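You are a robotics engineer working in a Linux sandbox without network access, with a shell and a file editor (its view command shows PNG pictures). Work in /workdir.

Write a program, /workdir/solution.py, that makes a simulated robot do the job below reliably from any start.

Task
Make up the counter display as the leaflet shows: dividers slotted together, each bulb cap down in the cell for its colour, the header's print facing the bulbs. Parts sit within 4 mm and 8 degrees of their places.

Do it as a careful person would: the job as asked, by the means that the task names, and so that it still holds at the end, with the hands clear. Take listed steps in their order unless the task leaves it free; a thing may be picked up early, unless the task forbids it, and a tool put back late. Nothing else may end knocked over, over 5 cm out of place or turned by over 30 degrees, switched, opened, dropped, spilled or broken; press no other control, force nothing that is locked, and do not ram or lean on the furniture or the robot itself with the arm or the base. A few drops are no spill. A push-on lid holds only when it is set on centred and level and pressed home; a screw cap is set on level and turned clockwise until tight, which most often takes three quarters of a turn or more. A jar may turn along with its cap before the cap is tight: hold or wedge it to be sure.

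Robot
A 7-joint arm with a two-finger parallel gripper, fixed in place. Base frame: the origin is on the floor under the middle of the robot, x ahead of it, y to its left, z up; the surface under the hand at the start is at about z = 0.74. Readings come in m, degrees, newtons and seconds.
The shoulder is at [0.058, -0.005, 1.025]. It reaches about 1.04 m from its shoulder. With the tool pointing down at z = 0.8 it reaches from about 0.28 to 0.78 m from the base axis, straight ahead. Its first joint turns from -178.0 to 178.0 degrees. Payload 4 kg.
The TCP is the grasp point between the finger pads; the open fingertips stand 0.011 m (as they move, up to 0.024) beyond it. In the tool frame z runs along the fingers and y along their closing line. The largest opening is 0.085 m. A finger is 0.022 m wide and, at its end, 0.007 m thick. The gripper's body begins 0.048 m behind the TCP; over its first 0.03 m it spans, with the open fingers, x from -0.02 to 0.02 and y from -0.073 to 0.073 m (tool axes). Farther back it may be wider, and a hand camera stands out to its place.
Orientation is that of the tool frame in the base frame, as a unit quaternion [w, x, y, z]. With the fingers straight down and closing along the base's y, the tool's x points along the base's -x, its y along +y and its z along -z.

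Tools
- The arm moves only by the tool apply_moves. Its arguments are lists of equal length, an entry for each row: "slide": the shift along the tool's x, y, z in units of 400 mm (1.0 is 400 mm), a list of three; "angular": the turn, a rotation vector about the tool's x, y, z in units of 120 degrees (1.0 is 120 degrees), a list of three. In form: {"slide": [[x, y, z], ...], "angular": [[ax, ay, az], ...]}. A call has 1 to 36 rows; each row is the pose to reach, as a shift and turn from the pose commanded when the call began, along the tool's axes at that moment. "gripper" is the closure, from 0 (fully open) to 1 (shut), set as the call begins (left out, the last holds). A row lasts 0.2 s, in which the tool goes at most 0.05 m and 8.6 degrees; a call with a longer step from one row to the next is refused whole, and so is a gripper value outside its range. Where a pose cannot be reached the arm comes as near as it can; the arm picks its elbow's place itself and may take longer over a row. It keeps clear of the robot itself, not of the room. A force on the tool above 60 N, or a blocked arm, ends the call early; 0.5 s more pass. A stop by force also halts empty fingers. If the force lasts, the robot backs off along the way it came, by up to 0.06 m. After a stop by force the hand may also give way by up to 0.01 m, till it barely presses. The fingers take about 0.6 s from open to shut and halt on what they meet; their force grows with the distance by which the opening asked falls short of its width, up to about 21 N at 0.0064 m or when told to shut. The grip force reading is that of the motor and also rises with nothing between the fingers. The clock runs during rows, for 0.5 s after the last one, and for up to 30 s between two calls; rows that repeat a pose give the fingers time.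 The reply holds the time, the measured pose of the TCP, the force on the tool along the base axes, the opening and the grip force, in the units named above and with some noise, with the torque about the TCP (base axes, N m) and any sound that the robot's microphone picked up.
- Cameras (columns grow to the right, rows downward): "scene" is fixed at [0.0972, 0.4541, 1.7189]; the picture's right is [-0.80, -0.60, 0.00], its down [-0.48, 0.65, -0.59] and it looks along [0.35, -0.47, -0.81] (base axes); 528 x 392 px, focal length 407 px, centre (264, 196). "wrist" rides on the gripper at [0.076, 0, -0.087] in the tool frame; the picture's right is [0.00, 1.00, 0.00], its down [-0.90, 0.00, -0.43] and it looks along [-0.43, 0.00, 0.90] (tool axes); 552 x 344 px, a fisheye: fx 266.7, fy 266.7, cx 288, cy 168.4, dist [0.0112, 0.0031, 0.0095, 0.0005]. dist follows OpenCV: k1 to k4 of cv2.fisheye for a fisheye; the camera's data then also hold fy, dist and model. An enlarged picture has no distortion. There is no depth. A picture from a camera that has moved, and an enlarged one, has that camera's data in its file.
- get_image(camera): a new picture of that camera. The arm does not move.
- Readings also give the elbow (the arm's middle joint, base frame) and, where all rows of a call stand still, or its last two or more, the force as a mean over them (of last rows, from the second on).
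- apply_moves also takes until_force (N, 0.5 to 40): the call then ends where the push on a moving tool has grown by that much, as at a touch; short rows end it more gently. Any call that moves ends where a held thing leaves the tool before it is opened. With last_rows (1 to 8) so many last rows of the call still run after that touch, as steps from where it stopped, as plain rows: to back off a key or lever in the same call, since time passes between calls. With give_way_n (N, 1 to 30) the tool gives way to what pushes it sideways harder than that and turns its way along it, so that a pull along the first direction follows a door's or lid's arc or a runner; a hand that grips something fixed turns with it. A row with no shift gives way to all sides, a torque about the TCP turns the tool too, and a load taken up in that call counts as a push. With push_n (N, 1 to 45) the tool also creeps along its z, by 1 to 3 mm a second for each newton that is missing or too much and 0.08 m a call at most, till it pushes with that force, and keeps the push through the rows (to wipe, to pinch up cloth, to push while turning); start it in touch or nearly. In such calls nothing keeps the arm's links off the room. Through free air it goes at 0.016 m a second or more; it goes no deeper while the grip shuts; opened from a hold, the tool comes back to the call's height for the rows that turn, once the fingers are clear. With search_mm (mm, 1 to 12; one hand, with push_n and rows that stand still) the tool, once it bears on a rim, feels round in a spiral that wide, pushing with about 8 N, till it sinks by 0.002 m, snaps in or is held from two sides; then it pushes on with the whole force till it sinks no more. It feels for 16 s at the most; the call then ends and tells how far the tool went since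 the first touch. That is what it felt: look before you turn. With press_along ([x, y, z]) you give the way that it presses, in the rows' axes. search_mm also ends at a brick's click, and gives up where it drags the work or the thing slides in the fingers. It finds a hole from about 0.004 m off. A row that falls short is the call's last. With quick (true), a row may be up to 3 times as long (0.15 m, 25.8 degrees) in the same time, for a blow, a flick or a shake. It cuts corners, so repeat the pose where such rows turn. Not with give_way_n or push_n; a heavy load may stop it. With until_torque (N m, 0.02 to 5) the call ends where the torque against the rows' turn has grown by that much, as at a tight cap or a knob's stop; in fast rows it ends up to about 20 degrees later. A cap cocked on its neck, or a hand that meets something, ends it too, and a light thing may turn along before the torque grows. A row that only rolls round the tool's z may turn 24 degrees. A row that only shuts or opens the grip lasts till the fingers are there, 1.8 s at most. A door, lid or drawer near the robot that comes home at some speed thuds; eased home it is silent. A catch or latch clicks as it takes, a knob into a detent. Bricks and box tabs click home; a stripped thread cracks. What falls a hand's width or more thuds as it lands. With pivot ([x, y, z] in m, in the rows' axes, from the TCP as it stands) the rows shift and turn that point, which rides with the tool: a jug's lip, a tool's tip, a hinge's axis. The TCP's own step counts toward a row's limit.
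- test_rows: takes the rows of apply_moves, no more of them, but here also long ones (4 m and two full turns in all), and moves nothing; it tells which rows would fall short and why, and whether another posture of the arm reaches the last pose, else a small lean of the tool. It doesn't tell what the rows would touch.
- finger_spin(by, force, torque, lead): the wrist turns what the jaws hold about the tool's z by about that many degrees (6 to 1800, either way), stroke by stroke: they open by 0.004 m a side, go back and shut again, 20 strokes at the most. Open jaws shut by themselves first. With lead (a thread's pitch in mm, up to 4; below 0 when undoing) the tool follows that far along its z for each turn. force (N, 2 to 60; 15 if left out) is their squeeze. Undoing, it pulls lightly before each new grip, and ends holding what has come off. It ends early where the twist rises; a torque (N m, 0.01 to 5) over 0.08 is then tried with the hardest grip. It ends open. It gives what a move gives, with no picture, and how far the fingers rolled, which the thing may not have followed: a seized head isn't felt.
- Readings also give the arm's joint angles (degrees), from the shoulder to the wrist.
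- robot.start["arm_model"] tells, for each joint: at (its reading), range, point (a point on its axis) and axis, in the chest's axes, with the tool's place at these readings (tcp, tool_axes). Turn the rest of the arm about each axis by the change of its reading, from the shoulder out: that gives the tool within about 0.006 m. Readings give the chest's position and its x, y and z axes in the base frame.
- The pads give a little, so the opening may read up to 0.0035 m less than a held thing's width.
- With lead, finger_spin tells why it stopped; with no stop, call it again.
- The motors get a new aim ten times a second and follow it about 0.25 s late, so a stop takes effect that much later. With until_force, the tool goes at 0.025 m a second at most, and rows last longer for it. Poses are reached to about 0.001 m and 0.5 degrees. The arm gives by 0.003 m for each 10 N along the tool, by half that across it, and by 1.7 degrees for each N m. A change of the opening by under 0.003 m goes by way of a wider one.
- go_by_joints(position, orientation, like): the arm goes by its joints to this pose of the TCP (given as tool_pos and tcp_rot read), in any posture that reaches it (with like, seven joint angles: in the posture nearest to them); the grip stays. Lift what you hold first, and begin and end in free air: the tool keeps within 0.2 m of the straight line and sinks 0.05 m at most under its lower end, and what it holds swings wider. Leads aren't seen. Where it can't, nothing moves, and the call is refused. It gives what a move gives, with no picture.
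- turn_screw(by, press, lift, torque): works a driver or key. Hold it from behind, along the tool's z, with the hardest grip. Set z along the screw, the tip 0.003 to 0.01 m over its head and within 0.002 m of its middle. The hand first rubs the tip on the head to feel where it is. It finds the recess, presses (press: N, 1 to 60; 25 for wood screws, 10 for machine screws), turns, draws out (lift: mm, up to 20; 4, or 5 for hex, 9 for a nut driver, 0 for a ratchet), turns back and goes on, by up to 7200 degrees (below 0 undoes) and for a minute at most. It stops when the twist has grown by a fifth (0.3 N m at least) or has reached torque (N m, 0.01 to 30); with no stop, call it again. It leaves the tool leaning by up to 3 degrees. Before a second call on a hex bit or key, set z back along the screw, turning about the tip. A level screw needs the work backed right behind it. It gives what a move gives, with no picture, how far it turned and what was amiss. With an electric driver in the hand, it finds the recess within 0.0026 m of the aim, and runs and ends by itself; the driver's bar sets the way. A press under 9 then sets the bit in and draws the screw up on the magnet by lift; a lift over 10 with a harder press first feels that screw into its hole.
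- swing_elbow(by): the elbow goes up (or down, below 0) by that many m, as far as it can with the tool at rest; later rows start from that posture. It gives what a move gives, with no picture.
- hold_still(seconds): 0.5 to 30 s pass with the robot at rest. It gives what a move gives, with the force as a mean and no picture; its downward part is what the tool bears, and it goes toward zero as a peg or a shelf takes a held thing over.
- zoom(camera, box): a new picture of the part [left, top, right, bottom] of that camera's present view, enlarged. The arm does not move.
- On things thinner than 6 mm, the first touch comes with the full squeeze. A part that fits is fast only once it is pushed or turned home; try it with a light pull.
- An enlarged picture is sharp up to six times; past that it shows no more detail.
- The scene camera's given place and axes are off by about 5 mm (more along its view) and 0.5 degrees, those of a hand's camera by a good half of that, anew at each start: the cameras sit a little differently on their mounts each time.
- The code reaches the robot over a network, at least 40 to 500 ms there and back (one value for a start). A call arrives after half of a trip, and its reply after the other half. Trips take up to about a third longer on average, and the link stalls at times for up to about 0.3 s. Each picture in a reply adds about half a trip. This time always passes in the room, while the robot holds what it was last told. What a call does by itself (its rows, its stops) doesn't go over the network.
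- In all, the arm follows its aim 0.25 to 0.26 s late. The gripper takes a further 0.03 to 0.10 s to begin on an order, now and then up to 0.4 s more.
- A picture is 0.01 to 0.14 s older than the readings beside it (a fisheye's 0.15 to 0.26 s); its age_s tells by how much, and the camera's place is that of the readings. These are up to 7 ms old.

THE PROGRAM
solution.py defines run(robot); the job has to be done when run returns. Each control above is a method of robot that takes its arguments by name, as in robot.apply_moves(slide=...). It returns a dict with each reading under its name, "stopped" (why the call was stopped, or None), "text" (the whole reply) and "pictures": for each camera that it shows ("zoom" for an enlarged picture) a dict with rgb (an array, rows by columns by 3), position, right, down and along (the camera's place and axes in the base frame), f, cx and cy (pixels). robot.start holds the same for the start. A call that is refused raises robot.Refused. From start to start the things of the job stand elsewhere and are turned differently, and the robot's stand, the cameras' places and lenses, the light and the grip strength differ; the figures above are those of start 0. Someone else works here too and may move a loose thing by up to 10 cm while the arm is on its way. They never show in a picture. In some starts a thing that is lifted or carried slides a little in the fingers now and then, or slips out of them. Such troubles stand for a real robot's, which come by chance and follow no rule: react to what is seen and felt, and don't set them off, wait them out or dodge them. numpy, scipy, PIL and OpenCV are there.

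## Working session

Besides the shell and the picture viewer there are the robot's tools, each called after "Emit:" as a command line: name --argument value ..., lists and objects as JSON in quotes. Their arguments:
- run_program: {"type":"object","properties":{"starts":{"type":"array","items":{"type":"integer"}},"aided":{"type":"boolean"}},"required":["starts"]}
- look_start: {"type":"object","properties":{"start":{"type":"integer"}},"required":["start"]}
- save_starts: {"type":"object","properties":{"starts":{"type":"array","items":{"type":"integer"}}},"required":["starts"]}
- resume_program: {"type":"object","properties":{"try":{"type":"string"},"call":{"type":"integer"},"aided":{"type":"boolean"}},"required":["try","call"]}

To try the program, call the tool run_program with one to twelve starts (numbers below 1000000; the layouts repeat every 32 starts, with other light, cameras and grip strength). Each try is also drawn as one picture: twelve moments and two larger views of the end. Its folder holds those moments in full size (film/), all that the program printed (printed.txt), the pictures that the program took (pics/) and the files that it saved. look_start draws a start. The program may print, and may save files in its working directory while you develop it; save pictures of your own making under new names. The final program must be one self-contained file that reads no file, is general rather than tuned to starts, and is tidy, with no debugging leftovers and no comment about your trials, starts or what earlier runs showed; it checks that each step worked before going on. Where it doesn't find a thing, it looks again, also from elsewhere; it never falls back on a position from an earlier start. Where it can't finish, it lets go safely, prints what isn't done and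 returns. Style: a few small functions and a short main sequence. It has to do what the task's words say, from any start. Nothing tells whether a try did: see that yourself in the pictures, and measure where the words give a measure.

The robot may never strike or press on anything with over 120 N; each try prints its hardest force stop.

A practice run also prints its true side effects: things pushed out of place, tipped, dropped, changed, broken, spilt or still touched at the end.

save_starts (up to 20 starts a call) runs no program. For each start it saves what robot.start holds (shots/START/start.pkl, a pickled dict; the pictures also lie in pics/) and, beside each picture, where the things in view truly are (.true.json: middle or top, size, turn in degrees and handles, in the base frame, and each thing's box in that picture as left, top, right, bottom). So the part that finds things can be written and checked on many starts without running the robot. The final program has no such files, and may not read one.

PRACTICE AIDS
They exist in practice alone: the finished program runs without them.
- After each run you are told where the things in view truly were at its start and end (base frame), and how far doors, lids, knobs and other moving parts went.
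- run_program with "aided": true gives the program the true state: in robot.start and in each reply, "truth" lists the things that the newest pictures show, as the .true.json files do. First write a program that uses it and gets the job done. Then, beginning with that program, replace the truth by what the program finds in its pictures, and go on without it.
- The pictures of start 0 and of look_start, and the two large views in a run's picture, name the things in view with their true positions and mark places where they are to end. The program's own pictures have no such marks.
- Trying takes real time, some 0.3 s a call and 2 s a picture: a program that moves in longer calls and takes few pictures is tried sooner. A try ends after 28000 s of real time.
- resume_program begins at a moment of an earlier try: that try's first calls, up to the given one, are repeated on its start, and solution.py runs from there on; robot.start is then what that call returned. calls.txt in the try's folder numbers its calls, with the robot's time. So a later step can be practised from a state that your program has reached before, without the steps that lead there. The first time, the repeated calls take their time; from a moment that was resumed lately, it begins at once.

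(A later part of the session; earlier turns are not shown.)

```bash
cd /workdir && cat src/a_head.py src/b_view.py src/c_arm.py
```

```text
"""Makes up the counter display: the dividers, the bulbs by the leaflet's plan, then the header card."""
import contextlib
import functools
import heapq
import itertools

import cv2
import numpy as np
from numpy.linalg import inv, norm
from scipy.optimize import least_squares
from scipy.spatial.transform import Rotation

X, Y, UP = np.eye(3)
TABLE = 0.74

# The tray's frame lies under the middle of its cells: x along the rows, y toward the header's slot.
CELL, HOLE_RADIUS = 0.062, 0.0136
SEAT, FLOOR, RIM, BACK_RIM = TABLE + 0.004, TABLE + 0.022, TABLE + 0.0405, TABLE + 0.0585
TRAY_SIDE, TRAY_FRONT, TRAY_BACK, HEADER_SLOT = 0.131, -0.0968, 0.1038, 0.09825
TRAY_PARTS = [(-TRAY_SIDE, TRAY_SIDE, TRAY_FRONT, TRAY_BACK, FLOOR), (-TRAY_SIDE, TRAY_SIDE, TRAY_FRONT, -0.093, RIM),
              (-TRAY_SIDE, -0.124, TRAY_FRONT, TRAY_BACK, RIM), (0.124, TRAY_SIDE, TRAY_FRONT, TRAY_BACK, RIM),
              (-TRAY_SIDE, TRAY_SIDE, 0.093, TRAY_BACK, RIM), (-TRAY_SIDE, TRAY_SIDE, 0.1, TRAY_BACK, BACK_RIM)]
CELLS = [((column - 1.5) * CELL, (1 - row) * CELL, 0.0) for row in range(3) for column in range(4)]

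# A card's frame lies in the middle of its top edge, x along it. Sizes are length, thickness, height.
CARD_SIZE = {"long divider": (0.254, 0.0027, 0.026), "short divider": (0.184, 0.0027, 0.026),
             "header": (0.244, 0.0025, 0.150)}
NOTCHES = {"long divider": (-CELL, 0, CELL), "short divider": (-CELL / 2, CELL / 2)}  # in the top, in the bottom edge
RACK_FOOT, RACK_TOP, CHAMFER = TABLE + 0.008, TABLE + 0.018, 0.0015
RACK_SLOTS = {-0.084: "short divider", -0.042: "short divider", 0.0: "short divider",
              0.042: "long divider", 0.084: "long divider", 0.125: "header"}

# A bulb's frame lies in the middle of its globe, z away from the cap.
GLOBE, STEM, CAP_RADIUS = 0.0225, 0.050, 0.013
LYING, LEANING = 76, 50  # its tilt flat on the table, and the tilt taken for one that rests on something else
HUES = {"red": (4, 16), "yellow": (54, 13), "green": (112, 26), "blue": (216, 16)}
TRAY_TINT = (1.04, 1.0, 0.93)  # the tray's cream, in the light that the hues are given for
CONTRASTS = {"red": (1, -1, 0), "yellow": (1, 0, -1), "green": (0, 1, -1.45), "blue": (0, -1, 1)}

# The leaflet's frame lies under the middle of its plan "from above", x to the reader's right.
PLAN_PITCH, PLAN_HEIGHT, LEAFLET_LEAN = 0.0211, TABLE + 0.0435, 30


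class Unfinished(Exception):
    """A step could not be done."""


class Slipped(Exception):
    """The thing in the hand has left it."""


# ---------------------------------------------------------------- geometry

def unit(v):
    return v / np.maximum(norm(v, axis=-1, keepdims=True), 1e-12)


def bearing(v):
    return np.degrees(np.arctan2(v[1], v[0]))


def wrap(degrees):
    return (degrees + 180) % 360 - 180


def shift(x=0.0, y=0.0, z=0.0):
    pose = np.eye(4)
    pose[:3, 3] = x, y, z
    return pose


def turn(axis, degrees=1.0):
    pose = np.eye(4)
    pose[:3, :3] = cv2.Rodrigues(np.asarray(axis, float) * np.radians(degrees))[0]
    return pose


def turn_of(pose):
    return Rotation.from_matrix(pose[:3, :3]).as_rotvec(degrees=True)


def standing(x, y, yaw):
    return shift(x, y) @ turn(UP, yaw)


def placed(pose, points):
    return np.asarray(points, float) @ pose[:3, :3].T + pose[:3, 3]


def between(a, b, share):
    step = inv(a) @ b
    return a @ shift(*step[:3, 3] * share) @ turn(turn_of(step), share)


def apart(a, b):
    """How far two poses differ, in m, with a degree counted as a millimetre."""
    return max(norm(a[:3, 3] - b[:3, 3]), norm(turn_of(inv(a) @ b)) / 1000)


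def box(x0, x1, y0, y1, z=0.0):
    return np.array([[x0, y0, z], [x1, y0, z], [x1, y1, z], [x0, y1, z]])


def grid(xs, ys, z=0.0):
    return np.array([[(x, y, z) for x in xs] for y in ys])


def ring(radius, count):
    angles = np.arange(count) * 2 * np.pi / count
    return radius * np.c_[np.cos(angles), np.sin(angles), np.zeros(count)]


def strokes(corners, count):
    """Short strokes (pairs of points) spread along each side of a polygon."""
    shares = (np.arange(count)[:, None, None] + np.array([[0.5], [0.6]])) / count
    return np.concatenate([a + shares * (b - a) for a, b in zip(corners, np.roll(corners, -1, 0))])


def solid(pose, low, high, rounding=0.0):
    """An obstacle: a box between two corners in the given frame, grown by the rounding."""
    return pose @ shift(*np.add(low, high) / 2), np.subtract(high, low) / 2, rounding


def clearance(points, solids):
    least, columns = np.inf, np.vstack([points.T, np.ones(len(points))])
    for pose, half, rounding in solids:
        beyond = np.abs(inv(pose)[:3] @ columns) - half[:, None]
        depth = beyond.max(0).min()
        if depth - rounding < least:
            least = min(least, (depth if depth < 0 else norm(beyond.clip(0), axis=0).min()) - rounding)
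    return least


def cheapest(options, costs):
    """The option that costs least, or None. costs(*option) yields its costs, the quickly known ones first."""
    queue = [(0.0, i, option, costs(*option)) for i, option in enumerate(options)]
    while queue[0][0] < np.inf:
        total, i, option, rest = queue[0]
        cost = next(rest, None)
        if cost is None:
            trace('GRIP', option, total) #DEV
            return option
        heapq.heapreplace(queue, (total + cost, i, option, rest))
    return None


# ---------------------------------------------------------------- pictures

def sample(image, pixels):
    return cv2.remap(image, pixels.astype(np.float32), None, cv2.INTER_LINEAR, borderMode=cv2.BORDER_REPLICATE)


class View:
    """A picture with its camera. The mount is the camera's shift and turn in its own axes; the gains undo its cast."""

    def __init__(self, picture, mount=np.zeros(6), gains=1.0):
        self.picture = picture
        self.rgb = cv2.GaussianBlur(np.float32(picture["rgb"] / 255 * gains), (0, 0), 0.7)
        self.hsv = cv2.split(cv2.cvtColor(self.rgb, cv2.COLOR_RGB2HSV))
        self.centre = np.array([picture["cx"], picture["cy"]]) - 0.5
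        self.remount(mount)

    def remount(self, mount):
        axes = np.array([self.picture[key] for key in ("right", "down", "along")], float)
        self.origin = self.picture["position"] + mount[:3] @ axes
        self.axes = turn(mount[3:])[:3, :3] @ axes
        return self

    def _bend(self, angle):
        return 1 + sum(k * angle ** (2 * i + 2) for i, k in enumerate(self.picture["dist"]))

    def pixels(self, points):
        local = (points - self.origin) @ self.axes.T
        if self.picture.get("model") == "fisheye":
            angle = np.arctan2(np.hypot(local[..., :1], local[..., 1:2]), local[..., 2:])
            flat = unit(local[..., :2]) * angle * self._bend(angle)
        else:
            flat = local[..., :2] / np.maximum(local[..., 2:], 1e-3)
        return flat * self.picture["f"] + self.centre

    def rays(self, pixels):
        flat = (np.asarray(pixels, float) - self.centre) / self.picture["f"]
        if self.picture.get("model") != "fisheye":
            return unit(np.concatenate([flat, np.ones_like(flat[..., :1])], -1)) @ self.axes
        bent = angle = norm(flat, axis=-1, keepdims=True)
        for _ in range(6):
            angle = bent / self._bend(angle)
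        return np.concatenate([unit(flat) * np.sin(angle), np.cos(angle)], -1) @ self.axes

    def at_height(self, pixels, z):
        rays = self.rays(pixels)
        return self.origin + rays * (z - self.origin[2]) / np.minimum(rays[..., 2:], -1e-3)

    def shows(self, pixels, margin=2, rows=None):
        return ((pixels >= margin) & (pixels < (self.rgb.shape[1] - margin, rows or len(self.rgb) - margin))).all(-1)

    def from_above(self, image, centre, half, z, step):
        """The image as a square map of the plane at height z, with the place of each map pixel."""
        ticks = np.arange(-round(half / step), round(half / step) + 1) * step
        x, y = np.meshgrid(centre[0] + ticks, centre[1] + ticks)
        places = np.dstack([x, y, np.full_like(x, z)])
        pixels = self.pixels(places)
        return sample(image, pixels) * self.shows(pixels, 0), places

    def tinted(self, hue, width, saturation=0.25, value=0.2):
        h, s, v = self.hsv
        return ((np.abs(wrap(h - hue)) < width) & (s > saturation) & (v > value)).astype(np.float32)

    def table(self):
        return self.tinted(160, 14, 0.25, 0.1)

    def pale(self):
        grey = self.rgb.min(2)
        return np.minimum(grey / np.percentile(grey, 99), 1.0).astype(np.float32)

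    def uncovered(self):
        """One where nothing of a bulb, a divider or the hand is near, else not a number."""
        covered = sum(self.tinted(*hue, 0.4, 0.45) for hue in HUES.values()) + self.tinted(35, 13, 0.35)
        covered[FINGER_ROW - 10:] += self.hsv[2][FINGER_ROW - 10:] < 0.25
        return np.where(cv2.dilate(covered, np.ones((3, 3))) > 0, np.nan, 1).astype(np.float32)

    def card_tone(self, kind):
        """An image in which the edge of such a card is bright."""
        image = self.rgb @ np.float32((1, 0, 0) if kind == "header" else (1, 0, -1))
        image[FINGER_ROW:] = np.nan
        return image

    def tan(self, least=0.0):
        return np.clip(6 * (self.rgb[..., 0] - self.rgb[..., 2] - least), 0, 1) * self.tinted(35, 13, 0.15)


def search(view, layers, centre, half, yaws, step):
    """Lays a pattern over the view near the centre. A layer is (image, height, extent, bright shapes,
    dark shapes). Returns the best fitting separate poses as (contrast, pose), the best first."""
    size = round(0.19 / step)
    maps = [view.from_above(image, centre, half + size * step, z, step) for image, z, *_ in layers]
    scores = []
    for yaw in yaws:
        score = 0
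        for (plan, _), (_, _, extent, bright, dark) in zip(maps, layers):
            pattern = np.zeros((2 * size + 1, 2 * size + 1), np.float32)
            for sign, shape in [(-1, extent)] + [(1, s) for s in bright] + [(-1, s) for s in dark]:
                corners = placed(turn(UP, yaw), shape)[:, :2] / step + size
                cv2.fillPoly(pattern, [np.round(corners * 16).astype(np.int32)], sign, shift=4)
            pattern = (pattern > 0) / (pattern > 0).sum() - (pattern < 0) / (pattern < 0).sum()
            score = score + cv2.matchTemplate(plan, pattern.astype(np.float32), cv2.TM_CCORR) / len(layers)
        scores.append(score)
    best, which = np.max(scores, 0), np.argmax(scores, 0)
    places = maps[0][1][size:-size, size:-size]
    found = []
    while len(found) < 3 and best.max() > 0:
        at = np.unravel_index(best.argmax(), best.shape)
        found.append((best[at], standing(*places[at][:2], yaws[which[at]])))
        best[norm(places - places[at], axis=-1) < 0.15] = 0
    return found


def find_edges(image, marks, reach):
    """For strokes in pixels, the nearby edges that are bright on their left: places, normals, whether found."""
    normals = unit(marks[:, 1] - marks[:, 0])[:, ::-1] * [1, -1]
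    offsets = np.arange(-reach - 1, reach + 1.01, 0.25)
    profiles = sample(image, marks[:, None, 0] + offsets[:, None] * normals[:, None])
    slopes, offsets = np.nan_to_num(profiles[:, 8:] - profiles[:, :-8]), offsets[4:-4]
    steepest, peaks = slopes.max(1, keepdims=True), offsets[slopes.argmax(1)]
    weights = np.maximum(slopes - 0.6 * steepest, 1e-9) * (np.abs(offsets - peaks[:, None]) < 1.6)
    places = marks[:, 0] + normals * (weights @ offsets / weights.sum(1))[:, None]
    inside = ((places > 1.5) & (places < np.array(image.shape[::-1]) - 2.5)).all(1)
    return places, normals, inside & (steepest[:, 0] > 0.04) & (np.abs(peaks) < reach)


def fit(images, model, spread, reaches=(6, 3, 2)):
    """Fits an outline to the images' edges. model(x) gives its strokes in each image; x starts at zero and
    is expected within the spread. Returns x and, for each stroke, whether it lies on an edge."""
    x = np.zeros(len(spread))
    for reach in reaches:
        edges = [find_edges(image, marks, reach) for image, marks in zip(images, model(x * spread))]
        places, normals, found = (np.concatenate(part) for part in zip(*edges))

        def misses(x):
            return ((np.concatenate(model(x * spread))[:, 0] - places) * normals).sum(1) * found

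        x = least_squares(lambda x: np.r_[misses(x), 0.3 * x], x, loss="cauchy", f_scale=reach / 4, max_nfev=12).x
    return x * spread, found & (np.abs(misses(x)) < 1.0)


# ---------------------------------------------------------------- the arm

SHOULDER, UPPER_ARM, FOREARM, HAND = np.array([0.06, 0.0, 1.025]), 0.4208, 0.3143, 0.3096
DOWN = turn(Y, 180)
OPEN, CRUISE = 0.085, TABLE + 0.23
HOVER = TABLE + 0.088  # a carried thing waits with its lowest point at this height
CAMERA, CAMERA_LEAN, SIGHT = np.array([0.0762, 0.0, -0.0865]), 25.5, unit(np.array([-0.2, 0.0, 1.0]))
FINGER_ROW = 205  # the hand's pictures are free of the fingers above this row


def tips(opening):
    """How far the fingertips stand beyond the TCP."""
    return np.sqrt(0.0575 ** 2 - (opening / 2 - 0.0057) ** 2) - 0.033


def hand_outline(opening):
    """Points on the gripper, the wrist and the cameras, in the tool frame."""
    end, side = tips(opening), opening / 2
    heights = [-0.24, -0.11, -0.088, -0.064, end - 0.050, end - 0.037, end - 0.033, end]
    depths = [0.042, 0.042, 0.036, 0.020, 0.018, 0.013, 0.011, 0.011]
    widths = [0.042, 0.042, 0.060, 0.064 + side / 5, side + 0.032, side + 0.018, side + 0.007, side + 0.007]
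    sections = [box(-0.007, 0.007, -side - y, side + y, end - z) for y in (0.01, 0.013) for z in (0.013, 0.025)]
    sections += [box(0.058, 0.102, -0.024, 0.024, z) for z in (-0.08, -0.10, -0.12)]
    sections += [box(-0.058, 0.0, -0.025, 0.025, z) for z in (-0.09, -0.125)]
    sections += [box(0.0, 0.078, -0.047, 0.047, z) for z in (-0.14, -0.17)]
    for z in np.r_[heights, np.arange(-0.22, end, 0.012)]:
        x, y = np.interp(z, heights, depths), np.interp(z, heights, widths)
        sections.append(box(-x, x, -y, y, z))
    return np.concatenate(sections + [strokes(section, 4)[:, 0] for section in sections])


def twist(pose):
    """The last joint's turn from its stop (0 to 360) with the elbow up, or None if the pose is out of reach."""
    wrist = pose[:3, 3] - HAND * pose[:3, 2] - SHOULDER
    span = norm(wrist)
    if not 0.27 < span < 0.726:
        return None
    along = (UPPER_ARM ** 2 - FOREARM ** 2 + span ** 2) / (2 * span)
    elbow = along * unit(wrist) + np.sqrt(UPPER_ARM ** 2 - along ** 2) * unit(UP - wrist * wrist[2] / span ** 2)
    forearm = unit(wrist - elbow) @ pose[:3, :3]
    return bearing(-forearm) % 360 if -0.40 < forearm[2] < 0.985 else None


def strain(pose):
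    """A cost for being near the last joint's stop; infinite out of reach."""
    angle = twist(pose)
    return np.inf if angle is None else 3 * max(0.0, 18 - abs(wrap(angle)))


def polar(pose, angle):
    """The pose as azimuth, radius, height, yaw and lean; the yaw is counted on for the given twist."""
    offset, z = pose[:3, 3] - SHOULDER, pose[:3, 2]
    lean = unit(np.cross(z, UP)) * np.degrees(np.arccos(np.clip(-z[2], -1, 1)))
    yaw, azimuth = bearing((turn(-lean) @ pose @ DOWN)[:3, 0]), bearing(offset)
    return np.array([azimuth, norm(offset[:2]), pose[2, 3], azimuth + angle + wrap(yaw - azimuth - angle), *lean])


def from_polar(azimuth, radius, height, yaw, *lean):
    x, y, _ = SHOULDER + radius * turn(UP, azimuth)[:3, 0]
    return shift(x, y, height) @ turn(lean) @ turn(UP, yaw) @ DOWN


def viewpoint(target, distance, angle, slant=0):
    """A tool pose with about the given twist and outward lean whose camera sees the target past the fingers."""
    for lean in sorted(range(-30, 70, 5), key=lambda lean: abs(lean - slant)):
        pose = (shift(*target) @ turn(UP, bearing(target - SHOULDER)) @ turn(Y, -lean) @ turn(UP, angle) @ DOWN
                @ shift(*-(CAMERA + distance * SIGHT)))
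        if twist(pose) is not None:
            return pose
    raise Unfinished("a place to be looked at is out of reach")


class Arm:
    """Keeps track of the commanded pose, on which all rows build, and of the latest readings."""

    def __init__(self, robot):
        self.robot, self.mount, self.gains, self.bias = robot, np.zeros(6), np.ones(3), np.zeros(3)
        self.keep_off, self.load = [], np.zeros((0, 3))
        self._read(robot.start)
        self.pose = self.measured

    def _read(self, reply):
        self.measured = shift(*reply["tool_pos"] + self.bias)
        self.measured[:3, :3] = Rotation.from_quat(np.roll(reply["tcp_rot"], -1)).as_matrix()
        self.opening, self.joints = reply["gripper_width"], reply["joint angles"]
        self.force, self.torque = np.array(reply["force"]), np.array(reply["torque"])
        if len(self.load) and (self.opening < 0.0012 or "left the tool" in (reply["stopped"] or "")):
            self.pose, self.load = self.measured, self.load[:0]
            raise Slipped("a thing slipped out of the fingers")
        return reply

    def look(self):
        """A picture from the hand, with the tool's pose at that moment."""
        view = View(self.robot.get_image(camera="wrist")["pictures"]["wrist"], self.mount, self.gains)
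        camera = shift(*view.picture["position"])
        camera[:3, :3] = np.transpose([view.picture[key] for key in ("right", "down", "along")])
        view.tool = camera @ inv(shift(*CAMERA) @ turn(Y, -CAMERA_LEAN) @ turn(UP, 90))
        self.bias += 0.2 * (view.tool - self.measured)[:3, 3].clip(-0.001, 0.001)
        self.pose, self.measured = between(self.pose, view.tool, 0.6), view.tool
        return view

    def follow(self, path, **options):
        """Runs through the poses, one a row. False if the arm stopped short."""
        while path:
            steps = itertools.takewhile(lambda step: norm(turn_of(step)) < 135, inv(self.pose) @ path[:36])
            slides, turns = zip(*[(list(step[:3, 3] / 0.4), list(turn_of(step) / 120)) for step in steps])
            reply = self._read(self.robot.apply_moves(slide=list(slides), angular=list(turns), **options))
            self.pose, path = path[len(slides) - 1], path[len(slides):]
            if reply["stopped"] or apart(self.pose, self.measured) > 0.008:
                self.pose = self.measured
                return False
        return True

    def glide(self, way, pace=0.046, **options):
        """Follows a finely given way from the present pose at an even pace, easing in and out."""
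        way = [self.pose] + way
        steps = [inv(a) @ b for a, b in zip(way, way[1:])]
        effort = np.cumsum([0] + [max(norm(s[:3, 3]) / pace, norm(turn_of(s)) / 7.8, 1e-6) for s in steps])
        rows = np.r_[0.5, np.ones(int(effort[-1])), 0.5, 0.1, 0.0]
        marks = np.interp(np.cumsum(rows) / rows.sum() * effort[-1], effort, np.arange(len(way)))
        before = np.minimum(marks.astype(int), len(way) - 2)
        return self.follow([between(way[i], way[i + 1], mark - i) for i, mark in zip(before, marks)], **options)

    def line(self, goal, pace=0.03, **options):
        return self.glide([goal], pace, **options)

    def feel(self, goal, force=4.0, step=0.005):
        """Goes slowly in a straight line. False if it met something on the way."""
        count = int(apart(self.pose, goal) / step) + 1
        return self.follow([between(self.pose, goal, (i + 1) / count) for i in range(count)], until_force=force)

    def tangled(self):
        """Whether the shoulder or the wrist is flipped over, so that its joints would soon meet their stops."""
        swivel = wrap(self.joints[0] - bearing(self.pose[:3, 3] - SHOULDER))
        return abs(swivel) > 90 or abs(self.joints[4]) > 110 or self.joints[5] < -20

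    def untangle(self):
        """Brings the arm back to its usual posture, high up and near the base."""
        self.line(shift(z=max(0.01, CRUISE - self.pose[2, 3])) @ self.pose)
        azimuth, _, _, yaw, *_ = polar(self.pose, 180)
        for radius, height in ((0.45, 1.08), (0.48, 1.05), (0.51, 1.02), (0.42, 1.1)):
            pose = from_polar(azimuth, radius, height, yaw, 0, 0, 0)
            self.line(shift(*(pose - self.pose)[:3, 3]) @ self.pose)
            quaternion = np.roll(Rotation.from_matrix(pose[:3, :3]).as_quat(), 1)
            with contextlib.suppress(self.robot.Refused):
                self._read(self.robot.go_by_joints(position=list(pose[:3, 3]), orientation=list(quaternion),
                                                   like=[azimuth, 20, 0, 80, 0, 80, twist(pose) - 180]))
                self.pose = self.measured
                return

    def travel(self, goal, opening=None):
        """Goes up, round the base and down to the goal. Where the way is blocked or out of reach, the arm
        draws in and the hand leans less."""
        if self.tangled():
            trace('NOTE untangle', self.joints) #DEV
            self.untangle()
        start, end = polar(self.pose, self.joints[6] + 180), polar(goal, twist(goal) or 180)
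        outline = np.r_[hand_outline(self.opening), self.load]
        height = max(min(start[2], end[2]), CRUISE, HOVER + 0.02 + outline[:, 2].max())
        corners = [start, end]
        if max(norm((goal - self.pose)[:2, 3]) / 0.03, abs(end[3] - start[3]) / 15, norm((end - start)[4:]) / 10) > 1:
            corners[1:1] = [np.r_[c[:2], max(c[2], height), c[3:]] for c in corners]
        way = []
        for a, b in zip(corners, corners[1:]):
            for place in np.linspace(a, b, 21)[1:]:
                while place[1] > 0.45 and (twist(from_polar(*place)) is None or
                                           clearance(placed(from_polar(*place), outline), self.keep_off) < 0.012):
                    place[1] -= 0.004
                while norm(place[4:]) > 10 and twist(from_polar(*place)) is None:
                    place[4:] *= 0.9
                way.append(from_polar(*place))
        return self.glide(way + [goal], **({} if opening is None else {"gripper": 1 - opening / OPEN}))

    def trim(self, goal, point=None):
        """Shifts sideways until a point of the tool frame, else the load's foot, is where the goal would have it."""
        if point is None:
            heights = placed(goal, self.load)[:, 2]
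            point = self.load[heights < heights.min() + 0.002].mean(0)
        for _ in range(2):
            x, y, _ = placed(goal, point) - placed(self.measured, point)
            if np.hypot(x, y) > 0.0007:
                self.follow([shift(0.8 * x, 0.8 * y) @ self.pose] * 2)

    def press(self, **options):
        """Pushes down lightly for a moment; with search_mm it also feels round for an opening."""
        still = [[0.0, 0.0, 0.0]] * 6
        self._read(self.robot.apply_moves(slide=still, angular=still, push_n=7, press_along=list(-self.pose[2, :3]),
                                          **options))
        self.pose = self.measured

    def grip(self, opening):
        self.follow([self.pose], gripper=1 - opening / OPEN)
        return self.opening
```

```bash
cd /workdir && cat src/d_find.py src/e_job.py
```

```text
# ---------------------------------------------------------------- finding things

TRAY_OUTLINE = np.concatenate([strokes(box(-TRAY_SIDE, TRAY_SIDE, TRAY_FRONT, TRAY_BACK, RIM), 24)] + [
    strokes((cell + ring(HOLE_RADIUS / np.cos(np.pi / 12), 12) + FLOOR * UP)[::-1], 1) for cell in CELLS])
TRAY_OUTLINE[48:72, :, 2] = BACK_RIM
OUTLINE_PART = np.repeat(range(5), [24, 24, 24, 24, 12 * len(CELLS)])  # front, right, back and left rim, holes
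END_BLUR = 0.001  # how much shorter a card looks at each end, for its cut corners
LIMB = 0.7  # pixels by which a globe's shaded rim makes it look smaller
NECK, CAP, BESIDE_CAP = (np.array([(0, y, -z) for y in across for z in down]) / 1000 for across, down in (
    (range(-9, 10, 3), (24, 26)), (range(-12, 13, 2), range(31, 44, 2)), ((-16, 16), range(25, 50, 2))))


def search_tray(view, centre, half, yaws, step, filled=0):
    """Finds the tray by its outline and its holes or, once cells are filled, its dividers."""
    face, around, outline = (box(-x, x, -y, y) for x, y in ((0.124, 0.093), (0.145, 0.114), (0.131, 0.1)))
    if filled:
        strips = ([box(x - 0.003, x + 0.003, -0.09, 0.09) for x in NOTCHES["long divider"]] +
                  [box(-0.12, 0.12, y - 0.003, y + 0.003) for y in NOTCHES["short divider"]])
        rim, inside = 1 - view.table(), (view.tan(), FLOOR + 0.02, face, strips, [])
    else:
        rim, inside = view.pale(), (view.pale(), FLOOR, face, [face], [cell + ring(HOLE_RADIUS, 12) for cell in CELLS])
    return search(view, [(rim, RIM, around, [outline], []), inside, inside], centre, half, yaws, step)


def search_rack(view, slots, centre, half, yaws, step):
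    """Finds the rack by the dividers that are still in the given slots."""
    strips = [box(-CARD_SIZE[RACK_SLOTS[y]][0] / 2, CARD_SIZE[RACK_SLOTS[y]][0] / 2, y - 0.004, y + 0.004)
              for y in slots]
    extent = box(-0.14, 0.14, min(slots) - 0.025, max(slots) + 0.025)
    return search(view, [(view.tan(), RACK_FOOT + 0.022, extent, strips, [])], centre, half, yaws, step)


def print_share(view, header):
    """How much of the header's face shows the print's blue, if it stands so."""
    face = placed(header @ turn(X, 90), grid(np.arange(-0.115, 0.12, 0.01), np.arange(-0.104, 0, 0.01)))
    return sample(view.tinted(235, 30, 0.15, 0.08), view.pixels(face)).mean()


def search_header(view, centre, yaws):
    """Finds the rack by the header's white top edge."""
    y = max(RACK_SLOTS)
    edge = (view.pale(), RACK_FOOT + CARD_SIZE["header"][2], box(-0.135, 0.135, -0.008, 0.008),
            [box(-0.122, 0.122, -0.001, 0.001)], [])
    return [(score, pose @ shift(y=-y)) for score, pose in search(view, [edge], centre, 0.13, yaws, 0.0015)]


def search_strip(view, kind, centre, half, yaws):
    """Finds a divider that lies on its face, on the table or higher up. Returns (contrast, pose of its middle)."""
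    x, _, y = np.divide(CARD_SIZE[kind], 2)
    shapes = box(-x - 0.02, x + 0.02, -y - 0.005, y + 0.005), [box(-x, x, -y, y)], []
    found = [(score, shift(z=z) @ pose) for z in TABLE + np.array([0.002, 0.018, 0.034, 0.05])
             for score, pose in search(view, [(view.tan(0.13), z, *shapes)], centre, half, yaws, 0.002)]
    return max(found, key=lambda entry: entry[0], default=(0, None))


def clear_strokes(view, tray, filled):
    """The strokes of the tray's outline to go by: not the holes of filled cells, nor the rim of a pale wall
    that is seen from outside, nor the back rim from right above, where a held header would hide it."""
    x, y, _ = placed(inv(tray), view.origin)
    walls = [True, x < TRAY_SIDE, y < HEADER_SLOT - 0.012, x > -TRAY_SIDE]
    return np.r_[np.repeat(walls, 24), np.repeat(np.arange(len(CELLS)) >= filled, 12)]


def fit_tray(views, tray, mount, filled=0, slack=0.0, reaches=(6, 3, 2)):
    """Refines the tray's pose and, given slack, the camera's mount. The pose is None unless the holes and
    each wall's rim were found where the pictures should show them."""
    chosen = [clear_strokes(view, tray, filled) for view in views]

    def model(x):
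        outline = placed(tray @ standing(*x[:3]), TRAY_OUTLINE)
        return [view.remount(mount + x[3:]).pixels(outline[some]) for view, some in zip(views, chosen)]

    spread = np.r_[0.01, 0.01, 5, np.repeat([0.004, 0.4], 3) * slack]
    x, found = fit([view.pale() * view.uncovered() for view in views], model, spread, reaches)
    shown = np.concatenate([np.isfinite(sample(view.uncovered(), marks)).all(1) & view.shows(marks[:, 0])
                            for view, marks in zip(views, model(x))])
    parts = np.concatenate([OUTLINE_PART[some] for some in chosen])
    hits, seen = np.bincount(parts, found & shown), np.bincount(parts, shown)
    trace('   tray fit', x[:3], hits, seen) #DEV
    sure = hits.sum() > 30 and (hits > 0.4 * seen - 3).all()
    return tray @ standing(*x[:3]) if sure else None, mount + x[3:]


def colour_gains(views, tray):
    """Gains that give the empty tray's floor its true tint, from the parts of it that are not overexposed."""
    floor = grid(np.linspace(-0.12, 0.12, 61), np.linspace(-0.09, 0.09, 46), FLOOR)
    colours = np.concatenate([sample(view.rgb, view.pixels(placed(tray, floor))).reshape(-1, 3) for view in views])
    colours = colours[colours.max(1) < 0.97] + 1e-3
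    return TRAY_TINT / np.median(colours / colours[:, 1:2], 0)


def fit_card(view, kind, card, spread=(0.01, 3)):
    """Refines a card's place across its length, and its yaw, by its top edge; None if the edge is not there."""
    length, thickness, _ = CARD_SIZE[kind]
    sides = strokes(box(-length / 2, length / 2, -thickness / 2, thickness / 2), 40).reshape(4, 40, 2, 3)
    across = placed(inv(card), view.origin)[1]
    outline = np.concatenate([sides[i] for i, sign in ((0, -1), (2, 1)) if kind == "header" or sign * across < 0.012])
    x, found = fit([view.card_tone(kind)], lambda x: [view.pixels(placed(card @ standing(0, *x), outline))],
                   np.array(spread), (12, 5, 2))
    shown = view.shows(view.pixels(placed(card @ standing(0, *x), outline[:, 0])), 2, FINGER_ROW - 5)
    trace('   card fit', x, found.sum(), shown.sum()) #DEV
    return card @ standing(0, *x) if found.sum() > max(8, 0.42 * shown.sum()) else None


def fit_ends(view, kind, card):
    """Refines a card's place along its length by where its edge stops; None if neither end stands out."""
    length, _, height = CARD_SIZE[kind]
    image, offsets, found = view.card_tone(kind), np.arange(-0.045, 0.045, 0.00025), []
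    for sign in (1, -1):
        beyond = sign * placed(inv(card), view.origin)[0] > length / 2
        line = np.outer(length / 2 + offsets, sign * X) - (height - CHAMFER if beyond else CHAMFER) * UP
        pixels = view.pixels(placed(card, line))
        shown = view.shows(pixels, 2, FINGER_ROW - 2)
        if shown.sum() < 60 or (beyond and kind == "header"):
            continue
        tones, places = sample(image, pixels[None, shown])[0], offsets[shown]
        inside, outside = np.median(tones[:30]), 0.0
        for _ in range(2):
            excess = np.minimum(tones, inside) - (inside + outside) / 2
            end = places[np.cumsum(np.minimum(excess, 2 * excess)).argmax()]
            outside = np.interp(end + 0.003, places, tones)
        trace('   end', sign, beyond, round(end * 1000, 1), inside, outside) #DEV
        if inside > 0.1 and outside < 0.4 * inside and places[20] < end < places[-1] - 0.003:
            found.append(sign * (end + END_BLUR))
    return card @ shift(np.mean(found)) if found and np.ptp(found) < 0.005 else None


def fit_strip(view, kind, strip):
    """Refines a lying divider's pose and turns it so that y points to its top edge. One that leans on something
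    looks narrower. None unless both long edges and the notches were found."""
    length, _, height = CARD_SIZE[kind]
    image, outline = view.card_tone(kind), strokes(box(-length / 2, length / 2, -height / 2, height / 2), 24)

    def model(x):
        return [view.pixels(placed(strip @ shift(*x[:3]) @ turn((0, *x[3:5])), outline * (1, 1 + x[5], 1)))]

    x, found = fit([image], model, np.array([0.01, 0.01, 0.02, 3, 3, 0.04]), (12, 5, 2))
    strip = strip @ shift(*x[:3]) @ turn((0, *x[3:5]))
    near_notch = grid(np.arange(-0.007, 0.0071, 0.0005), np.arange(0.003, 0.0101, 0.001))
    dips = [sum(np.ptp(sample(image, view.pixels(placed(strip, near_notch * (1, side, 1) + notch * X))).mean(0))
                for notch in NOTCHES[kind]) for side in (1, -1)]
    trace('   strip fit', x, found.reshape(4, -1).mean(1), dips) #DEV
    edges = found.reshape(4, -1)[::2].mean(1)
    if not (edges.min() > 0.65 and -0.5 < x[5] < 0.2 and max(dips) > max(0.12, 4 * min(dips))):
        return None
    return strip if (dips[0] > dips[1]) == (kind == "long divider") else strip @ turn(UP, 180)


def read_plan(view):
    """The colours of the leaflet's plan, row by row from the back, and the leaflet's pose; None if not seen."""
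    colours, spots = [], []
    for colour, hue in HUES.items():
        mask = view.tinted(*hue, 0.35, 0.3).astype(np.uint8)
        _, _, stats, centres = cv2.connectedComponentsWithStats(mask, connectivity=4)
        for (_, _, width, height, area), centre in zip(stats[1:], centres[1:]):
            if 20 < area < 900 and area > 0.55 * width * height:
                colours.append(colour)
                spots.append(centre)
    spots = np.reshape(spots, (-1, 2))
    plan = placed(shift(z=PLAN_HEIGHT) @ turn(X, 90 - LEAFLET_LEAN), np.array(CELLS) / CELL * PLAN_PITCH)
    for left, right in itertools.permutations(view.at_height(spots, plan[0, 2]), 2):
        leaflet = standing(*(left + right)[:2] / 2, bearing(right - left)) @ shift(y=-plan[0, 1])
        if abs(norm(right - left) - 3 * PLAN_PITCH) < 0.005 and placed(inv(leaflet), SHOULDER)[1] < 0:
            expected = view.pixels(placed(leaflet, plan))
            misses = norm(expected[:, None] - spots, axis=-1)
            reading = [colours[i] for i in misses.argmin(1)]
            if misses.min(1).max() < 0.22 * norm(expected[1] - expected[0]):
                return reading, leaflet
    return None


def fit_globe(view, colour, centre, spread=(0.01, 0.01, 0.03), reach=0.4):
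    """Refines a globe's place by its outline, sought within reach radii. Also tells which share of it was found."""
    def model(x):
        sight = centre + x - view.origin
        right = unit(np.cross(view.axes[1], sight))
        radius = GLOBE - LIMB * norm(sight) / view.picture["f"]
        circle = strokes(ring(radius, 48), 1) @ np.array([right, np.cross(right, unit(sight)), sight])
        return [view.pixels(view.origin + circle + sight * np.sqrt(max(0.0, 1 - (GLOBE / norm(sight)) ** 2)))]

    size = GLOBE / norm(centre - view.origin) * view.picture["f"]
    x, found = fit([view.rgb @ np.float32(CONTRASTS[colour])], model, np.array(spread), (size * reach, size / 6, 2))
    return centre + x, found.mean()


def spot_bulbs(view):
    """The bulbs that a picture from the hand shows, as (colour, middle of the globe)."""
    step, bulbs = 0.003, []
    for colour, hue in HUES.items():
        plan, places = view.from_above(view.tinted(*hue), view.origin, 0.45, TABLE + 0.04, step)
        inner, outer = (cv2.GaussianBlur(plan, (0, 0), sigma / step) for sigma in (0.013, 0.035))
        score = inner - outer
        for place in places[(score > 0.2) & (score == cv2.dilate(score, np.ones((11, 11))))]:
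            centre, found = fit_globe(view, colour, place)
            if found > 0.6 and 0.01 < centre[2] - TABLE < 0.085 and all(norm(centre - c) > GLOBE for _, c in bulbs):
                bulbs.append((colour, centre))
    return bulbs


def find_cap(view, colour, centre, tilt):
    """The pose that fits best for a bulb with this tilt, and how well these show past the globe: its colour on
    the neck, less that beside the cap; the cap; the table beside the cap."""
    poses = np.array([shift(*centre) @ turn(UP, heading) @ turn(Y, -tilt) for heading in range(360)])

    def share(image, part):
        points = np.array([placed(pose, part) for pose in poses])
        shown = norm(np.cross(unit(points - view.origin), centre - view.origin), axis=-1) > GLOBE + 0.001
        return (sample(image, view.pixels(points)) * shown).sum(1) / np.maximum(shown.sum(1), 10)

    tint, table = view.tinted(*HUES[colour]), view.table()
    shares = np.c_[share(tint, NECK) - share(tint, BESIDE_CAP), share(1 - table, CAP), share(table, BESIDE_CAP)]
    best = shares.sum(1).argmax()
    return poses[best], shares[best]


def fit_bulb(view, colour, centre):
    """A bulb's pose and tilt from a close look. It lies, leans, or stands on the table or in the stock's pad."""
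    centre, _ = fit_globe(view, colour, centre)
    pixel = view.pixels(centre)
    if centre[2] < TABLE + GLOBE + 0.008:
        return find_cap(view, colour, view.at_height(pixel, TABLE + GLOBE), LYING)[0], LYING
    on_table = sample(view.table(), view.pixels(centre * [1, 1, 0] + FLOOR * UP + ring(0.028, 36))[None]).mean() > 0.05
    for tilt in (LYING, LEANING):
        pose, (neck, cap, beside) = find_cap(view, colour, centre, tilt)
        trace('   cap', tilt, round(centre[2], 4), on_table, neck.round(2), cap.round(2), beside.round(2)) #DEV
        if neck > 0.5 or (on_table and cap + beside > 1.8):
            return shift(z=0.003) @ pose, LEANING
    feet = [TABLE] if on_table else [SEAT, FLOOR]
    return shift(*view.at_height(pixel, STEM + min(feet, key=lambda z: abs(z + STEM - centre[2])))), 0


def globe_lean(view, colour, centre):
    """How far to the side of its place the globe of a bulb in a cell is; None if it is not there."""
    seen, _ = fit_globe(view, colour, centre, (0.005, 0.005, 0.005))
    seen, found = fit_globe(view, colour, seen, (0.003, 0.003, 0.003))
    return (view.at_height(view.pixels(seen), centre[2] + 0.0015) - centre) * [1, 1, 0] if found > 0.35 else None


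def globe_miss(view, colour, centre, reach=0.4):
    """How far a globe is from where it is expected, across the line of sight; None if it is not there."""
    seen, found = fit_globe(view, colour, centre, (0.005, 0.005, 0.005), reach)
    sight = unit(seen - view.origin)
    trace('   globe', found) #DEV
    return view.origin + sight * (sight @ (centre - view.origin)) - centre if found > 0.35 else None


# ---------------------------------------------------------------- what is known of the bench

class Bench:
    """Where the things stand, as last seen."""

    def __init__(self, arm):
        self.arm = arm
        self.tray = self.rack = self.leaflet = self.plan = None
        self.slots, self.loose, self.seated, self.filled = list(RACK_SLOTS), [], [], 0

    def card(self, slot):
        return self.rack @ in_rack(slot)

    def bulbs(self, colour):
        """The loose bulbs of a colour, the handiest first. Those printed on the leaflet do not count."""
        centres = [centre for c, centre in self.loose if c == colour and norm(centre - SHOULDER) < 0.9
                   and clearance(centre[None], self.arm.keep_off) > 0]
        return sorted(centres, key=lambda centre: norm((centre - self.tray[:3, 3])[:2]) - 20 * centre[2])

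    def forget(self, centre):
        self.loose = [entry for entry in self.loose if norm((entry[1] - centre)[:2]) > 1.2 * GLOBE]

    def obstacles(self, but=None, walls=True, margin=0.005):
        """What the hand must keep off, each with a margin, but for the card of a slot or the bulb of a cell."""
        solids = [solid(shift(z=TABLE), (-2, -2, -1), (2, 2, 0.4 * margin)), *self.arm.keep_off]
        solids += [card_solid(RACK_SLOTS[slot], self.card(slot), margin) for slot in self.slots if slot != but]
        solids += [card_solid(kind, self.tray @ seat, 0.0) for kind, seat in self.seated]
        solids += [bulb_solid(shift(*centre), 0.004) for _, centre in self.loose]
        solids += [bulb_solid(self.tray @ in_cell(cell), 0.0) for cell in CELLS[:self.filled] if cell != but]
        if walls:
            solids += [solid(self.tray, (x0, y0, 0), (x1, y1, top), 0.6 * margin) for x0, x1, y0, y1, top in TRAY_PARTS]
        return solids

    def note_bulbs(self, view):
        """Updates the loose bulbs: those that the view shows, and those that it should show but does not."""
        seen, kept = spot_bulbs(view), []
        for colour, centre in self.loose:
            pixel, sight = view.pixels(centre), unit(centre - view.origin)
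            again = any(colour == c and norm(np.cross(sight, other - view.origin)) < GLOBE for c, other in seen)
            gone = view.shows(pixel, 5) and sample(view.table(), pixel[None, None])[0, 0] > 0.5
            if not again and not gone:
                kept.append((colour, centre))
        self.loose = kept + [(colour, at_rest(view, centre)) for colour, centre in seen]
        for cell in CELLS[:self.filled]:
            self.forget(placed(self.tray, cell))


def in_rack(slot):
    return shift(0, slot, RACK_FOOT + CARD_SIZE[RACK_SLOTS[slot]][2])


def in_cell(cell):
    return shift(*cell) @ shift(z=SEAT + STEM)


def bulb_solid(bulb, margin):
    return solid(bulb, (0, 0, -STEM), (0, 0, 0), GLOBE + margin)


def card_solid(kind, card, margin):
    length, thickness, height = CARD_SIZE[kind]
    return solid(card, (-length / 2, -thickness / 2, -height), (length / 2, thickness / 2, 0), margin)


def at_rest(view, centre):
    """Moves a globe along its line of sight to the height of a standing or a lying bulb, if it is near that."""
    z = min(TABLE + STEM, TABLE + GLOBE, key=lambda z: abs(z - centre[2]))
    return view.at_height(view.pixels(centre), z) if abs(z - centre[2]) < 0.02 else centre


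def crowding(points, solids):
    """A cost for coming too near the obstacles."""
    gap = clearance(points, solids)
    return np.inf if gap < -0.004 else 8000 * max(0.0, 0.002 - gap)


def look_at(arm, target, distance, angle=None, slant=0):
    """A picture of the target from above; unless told otherwise, the wrist turns as little as it can."""
    arm.travel(viewpoint(target, distance, np.clip(arm.joints[6] + 180, 30, 330) if angle is None else angle, slant))
    return arm.look()


def look_along(arm, pose, distance):
    """A picture from above in which the pose's x axis runs from side to side."""
    angle = (bearing(pose[:3, 0]) - bearing(pose[:3, 3] - SHOULDER) - 90) % 180
    angles = [a for a in (angle, angle + 180) if 20 < a < 340]
    return look_at(arm, pose[:3, 3], distance, min(angles, key=lambda a: abs(a - arm.joints[6] - 180)))


def overviews(arm):
    """Pictures of the whole bench: the first one, then new ones with the arm out of the way on either side."""
    yield View(arm.robot.start["pictures"]["scene"])
    for azimuth in (-40, 70):
        arm.travel(from_polar(azimuth, 0.38, 1.08, azimuth + 180, 0, 0, 0))
        yield View(arm.robot.get_image(camera="scene")["pictures"]["scene"])


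def survey(bench):
    """Finds the tray. The pad that holds spare bulbs looks much like it, so the one nearer the rack is tried first."""
    arm, middle = bench.arm, (0.35, 0.15)
    for scene in overviews(arm):
        rack = search_rack(scene, bench.slots[:-1], middle, 0.7, np.arange(0, 360, 4), 0.004)[0][1]
        guesses = [pose for score, pose in search_tray(scene, middle, 0.6, np.arange(0, 180, 4), 0.004) if score > 0.18]
        for guess in sorted(guesses, key=lambda pose: norm((pose - rack)[:2, 3])):
            view = look_at(arm, placed(guess, FLOOR * UP), 0.33)
            found = search_tray(view, guess[:2, 3], 0.15, np.arange(0, 180, 3), 0.003)
            for (_, pose), flip in itertools.product(found, (0, 180)):
                bench.tray, _ = fit_tray([view], pose @ turn(UP, flip), arm.mount, slack=1.0)
                if bench.tray is not None and calibrate(bench):
                    return
    raise Unfinished("the tray was not found")


def find_rack(bench):
    """Finds the full rack by its dividers, and which way round it stands by the header's print."""
    slots, header = bench.slots[:-1], in_rack(max(RACK_SLOTS))
    for angle, scene in zip((None, 90, 270), overviews(bench.arm)):
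        guess = search_rack(scene, slots, bench.tray[:2, 3], 0.45, np.arange(0, 360, 4), 0.004)[0][1]
        view = look_at(bench.arm, placed(guess, RACK_FOOT * UP), 0.38, angle)
        for score, rack in search_rack(view, slots, guess[:2, 3], 0.18, np.arange(0, 360, 2), 0.003)[:1]:
            bench.rack = max(rack, rack @ turn(UP, 180), key=lambda rack: print_share(view, rack @ header))
            trace('RACK', score, print_share(view, bench.rack @ header), bench.rack[:2, 3], bearing(bench.rack[:, 0])) #DEV
            if score > 0.3 and print_share(view, bench.rack @ header) > 0.2:
                return
    raise Unfinished("the rack was not found")


def calibrate(bench):
    """Works out, from four looks at the tray, where it stands, and the mount and the cast of the hand's camera."""
    arm, middle = bench.arm, placed(bench.tray, FLOOR * UP)
    aside = turn(UP, bearing(middle - SHOULDER))[:3, 1]
    shots = [(315, 0.30, 0.0, 18), (225, 0.26, 0.06, 0), (135, 0.28, -0.06, -10), (45, 0.30, 0.0, 18)]
    views = [look_at(arm, middle + off * aside, distance, angle, slant)
             for angle, distance, off, slant in (shots if arm.joints[6] > 0 else shots[::-1])]
    tray, mount = fit_tray(views, bench.tray, arm.mount, slack=1.0, reaches=(9, 4, 2, 2))
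    if tray is not None:
        bench.tray, arm.mount, arm.gains = tray, mount, colour_gains(views, tray)
        trace('TRAY', tray[:2, 3], bearing(tray[:, 0]), mount, arm.gains) #DEV
        for view in views:
            bench.note_bulbs(View(view.picture, mount, arm.gains))
    return tray is not None


def find_tray(bench):
    """Looks for the tray from above, around where it last stood. Returns the view that showed it."""
    yaws = bearing(bench.tray[:, 0]) + np.arange(-45, 46, 2)
    for distance, angle in ((0.33, None), (0.42, 90), (0.42, 270)):
        view = look_at(bench.arm, placed(bench.tray, FLOOR * UP), distance, angle)
        for _, guess in search_tray(view, bench.tray[:2, 3], 0.14, yaws, 0.003, bench.filled):
            tray, _ = fit_tray([view], guess, bench.arm.mount, bench.filled, reaches=(9, 4, 2))
            if tray is not None:
                bench.tray = tray
                return view
    raise Unfinished("the tray was not found again")


def read_leaflet(bench):
    """Reads the plan of colours, looking beyond the tray in one direction after another."""
    offset = placed(bench.tray, FLOOR * UP) - SHOULDER
    for azimuth, slant in itertools.product((-12, -28, 5, 25), (25, 15)):
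        target = SHOULDER + placed(turn(UP, azimuth), offset + 0.2 * unit(offset * [1, 1, 0]))
        found = read_plan(look_at(bench.arm, target, 0.38 - slant / 800, 25 if bench.arm.joints[6] < 0 else 335, slant))
        if found:
            bench.plan, leaflet = found
            face = leaflet @ shift(z=PLAN_HEIGHT) @ turn(X, -LEAFLET_LEAN)
            bench.arm.keep_off = [solid(face, (-0.342, 0, -0.045), (0.078, 0.15, 0.257), 0.008)]
            trace('PLAN', ''.join(c[0] for c in bench.plan)) #DEV
            return
    raise Unfinished("the leaflet's plan was not found")


def find_bulbs(bench, colour):
    """Looks over the table, first on the side away from the rack, until a bulb of the colour is known."""
    start = bearing(bench.tray[:3, 3] - SHOULDER)
    way = np.sign(wrap(start - bearing(bench.rack[:3, 3] - SHOULDER)))
    for radius, azimuth in itertools.product((0.52, 0.36, 0.66), (35, 65, 10, 90, -20, -50)):
        if bench.bulbs(colour):
            return bench.bulbs(colour)
        target = SHOULDER + placed(turn(UP, start + way * azimuth), (radius, 0, TABLE + STEM - SHOULDER[2]))
        if clearance(target[None], bench.arm.keep_off) > 0.05:
            bench.note_bulbs(look_at(bench.arm, target, 0.36, 90 if bench.arm.joints[6] < 0 else 270))
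        trace('BULBS', [(c[0], p.round(3).tolist()) for c, p in bench.loose]) #DEV
    raise Unfinished(f"no {colour} bulb was found")
```

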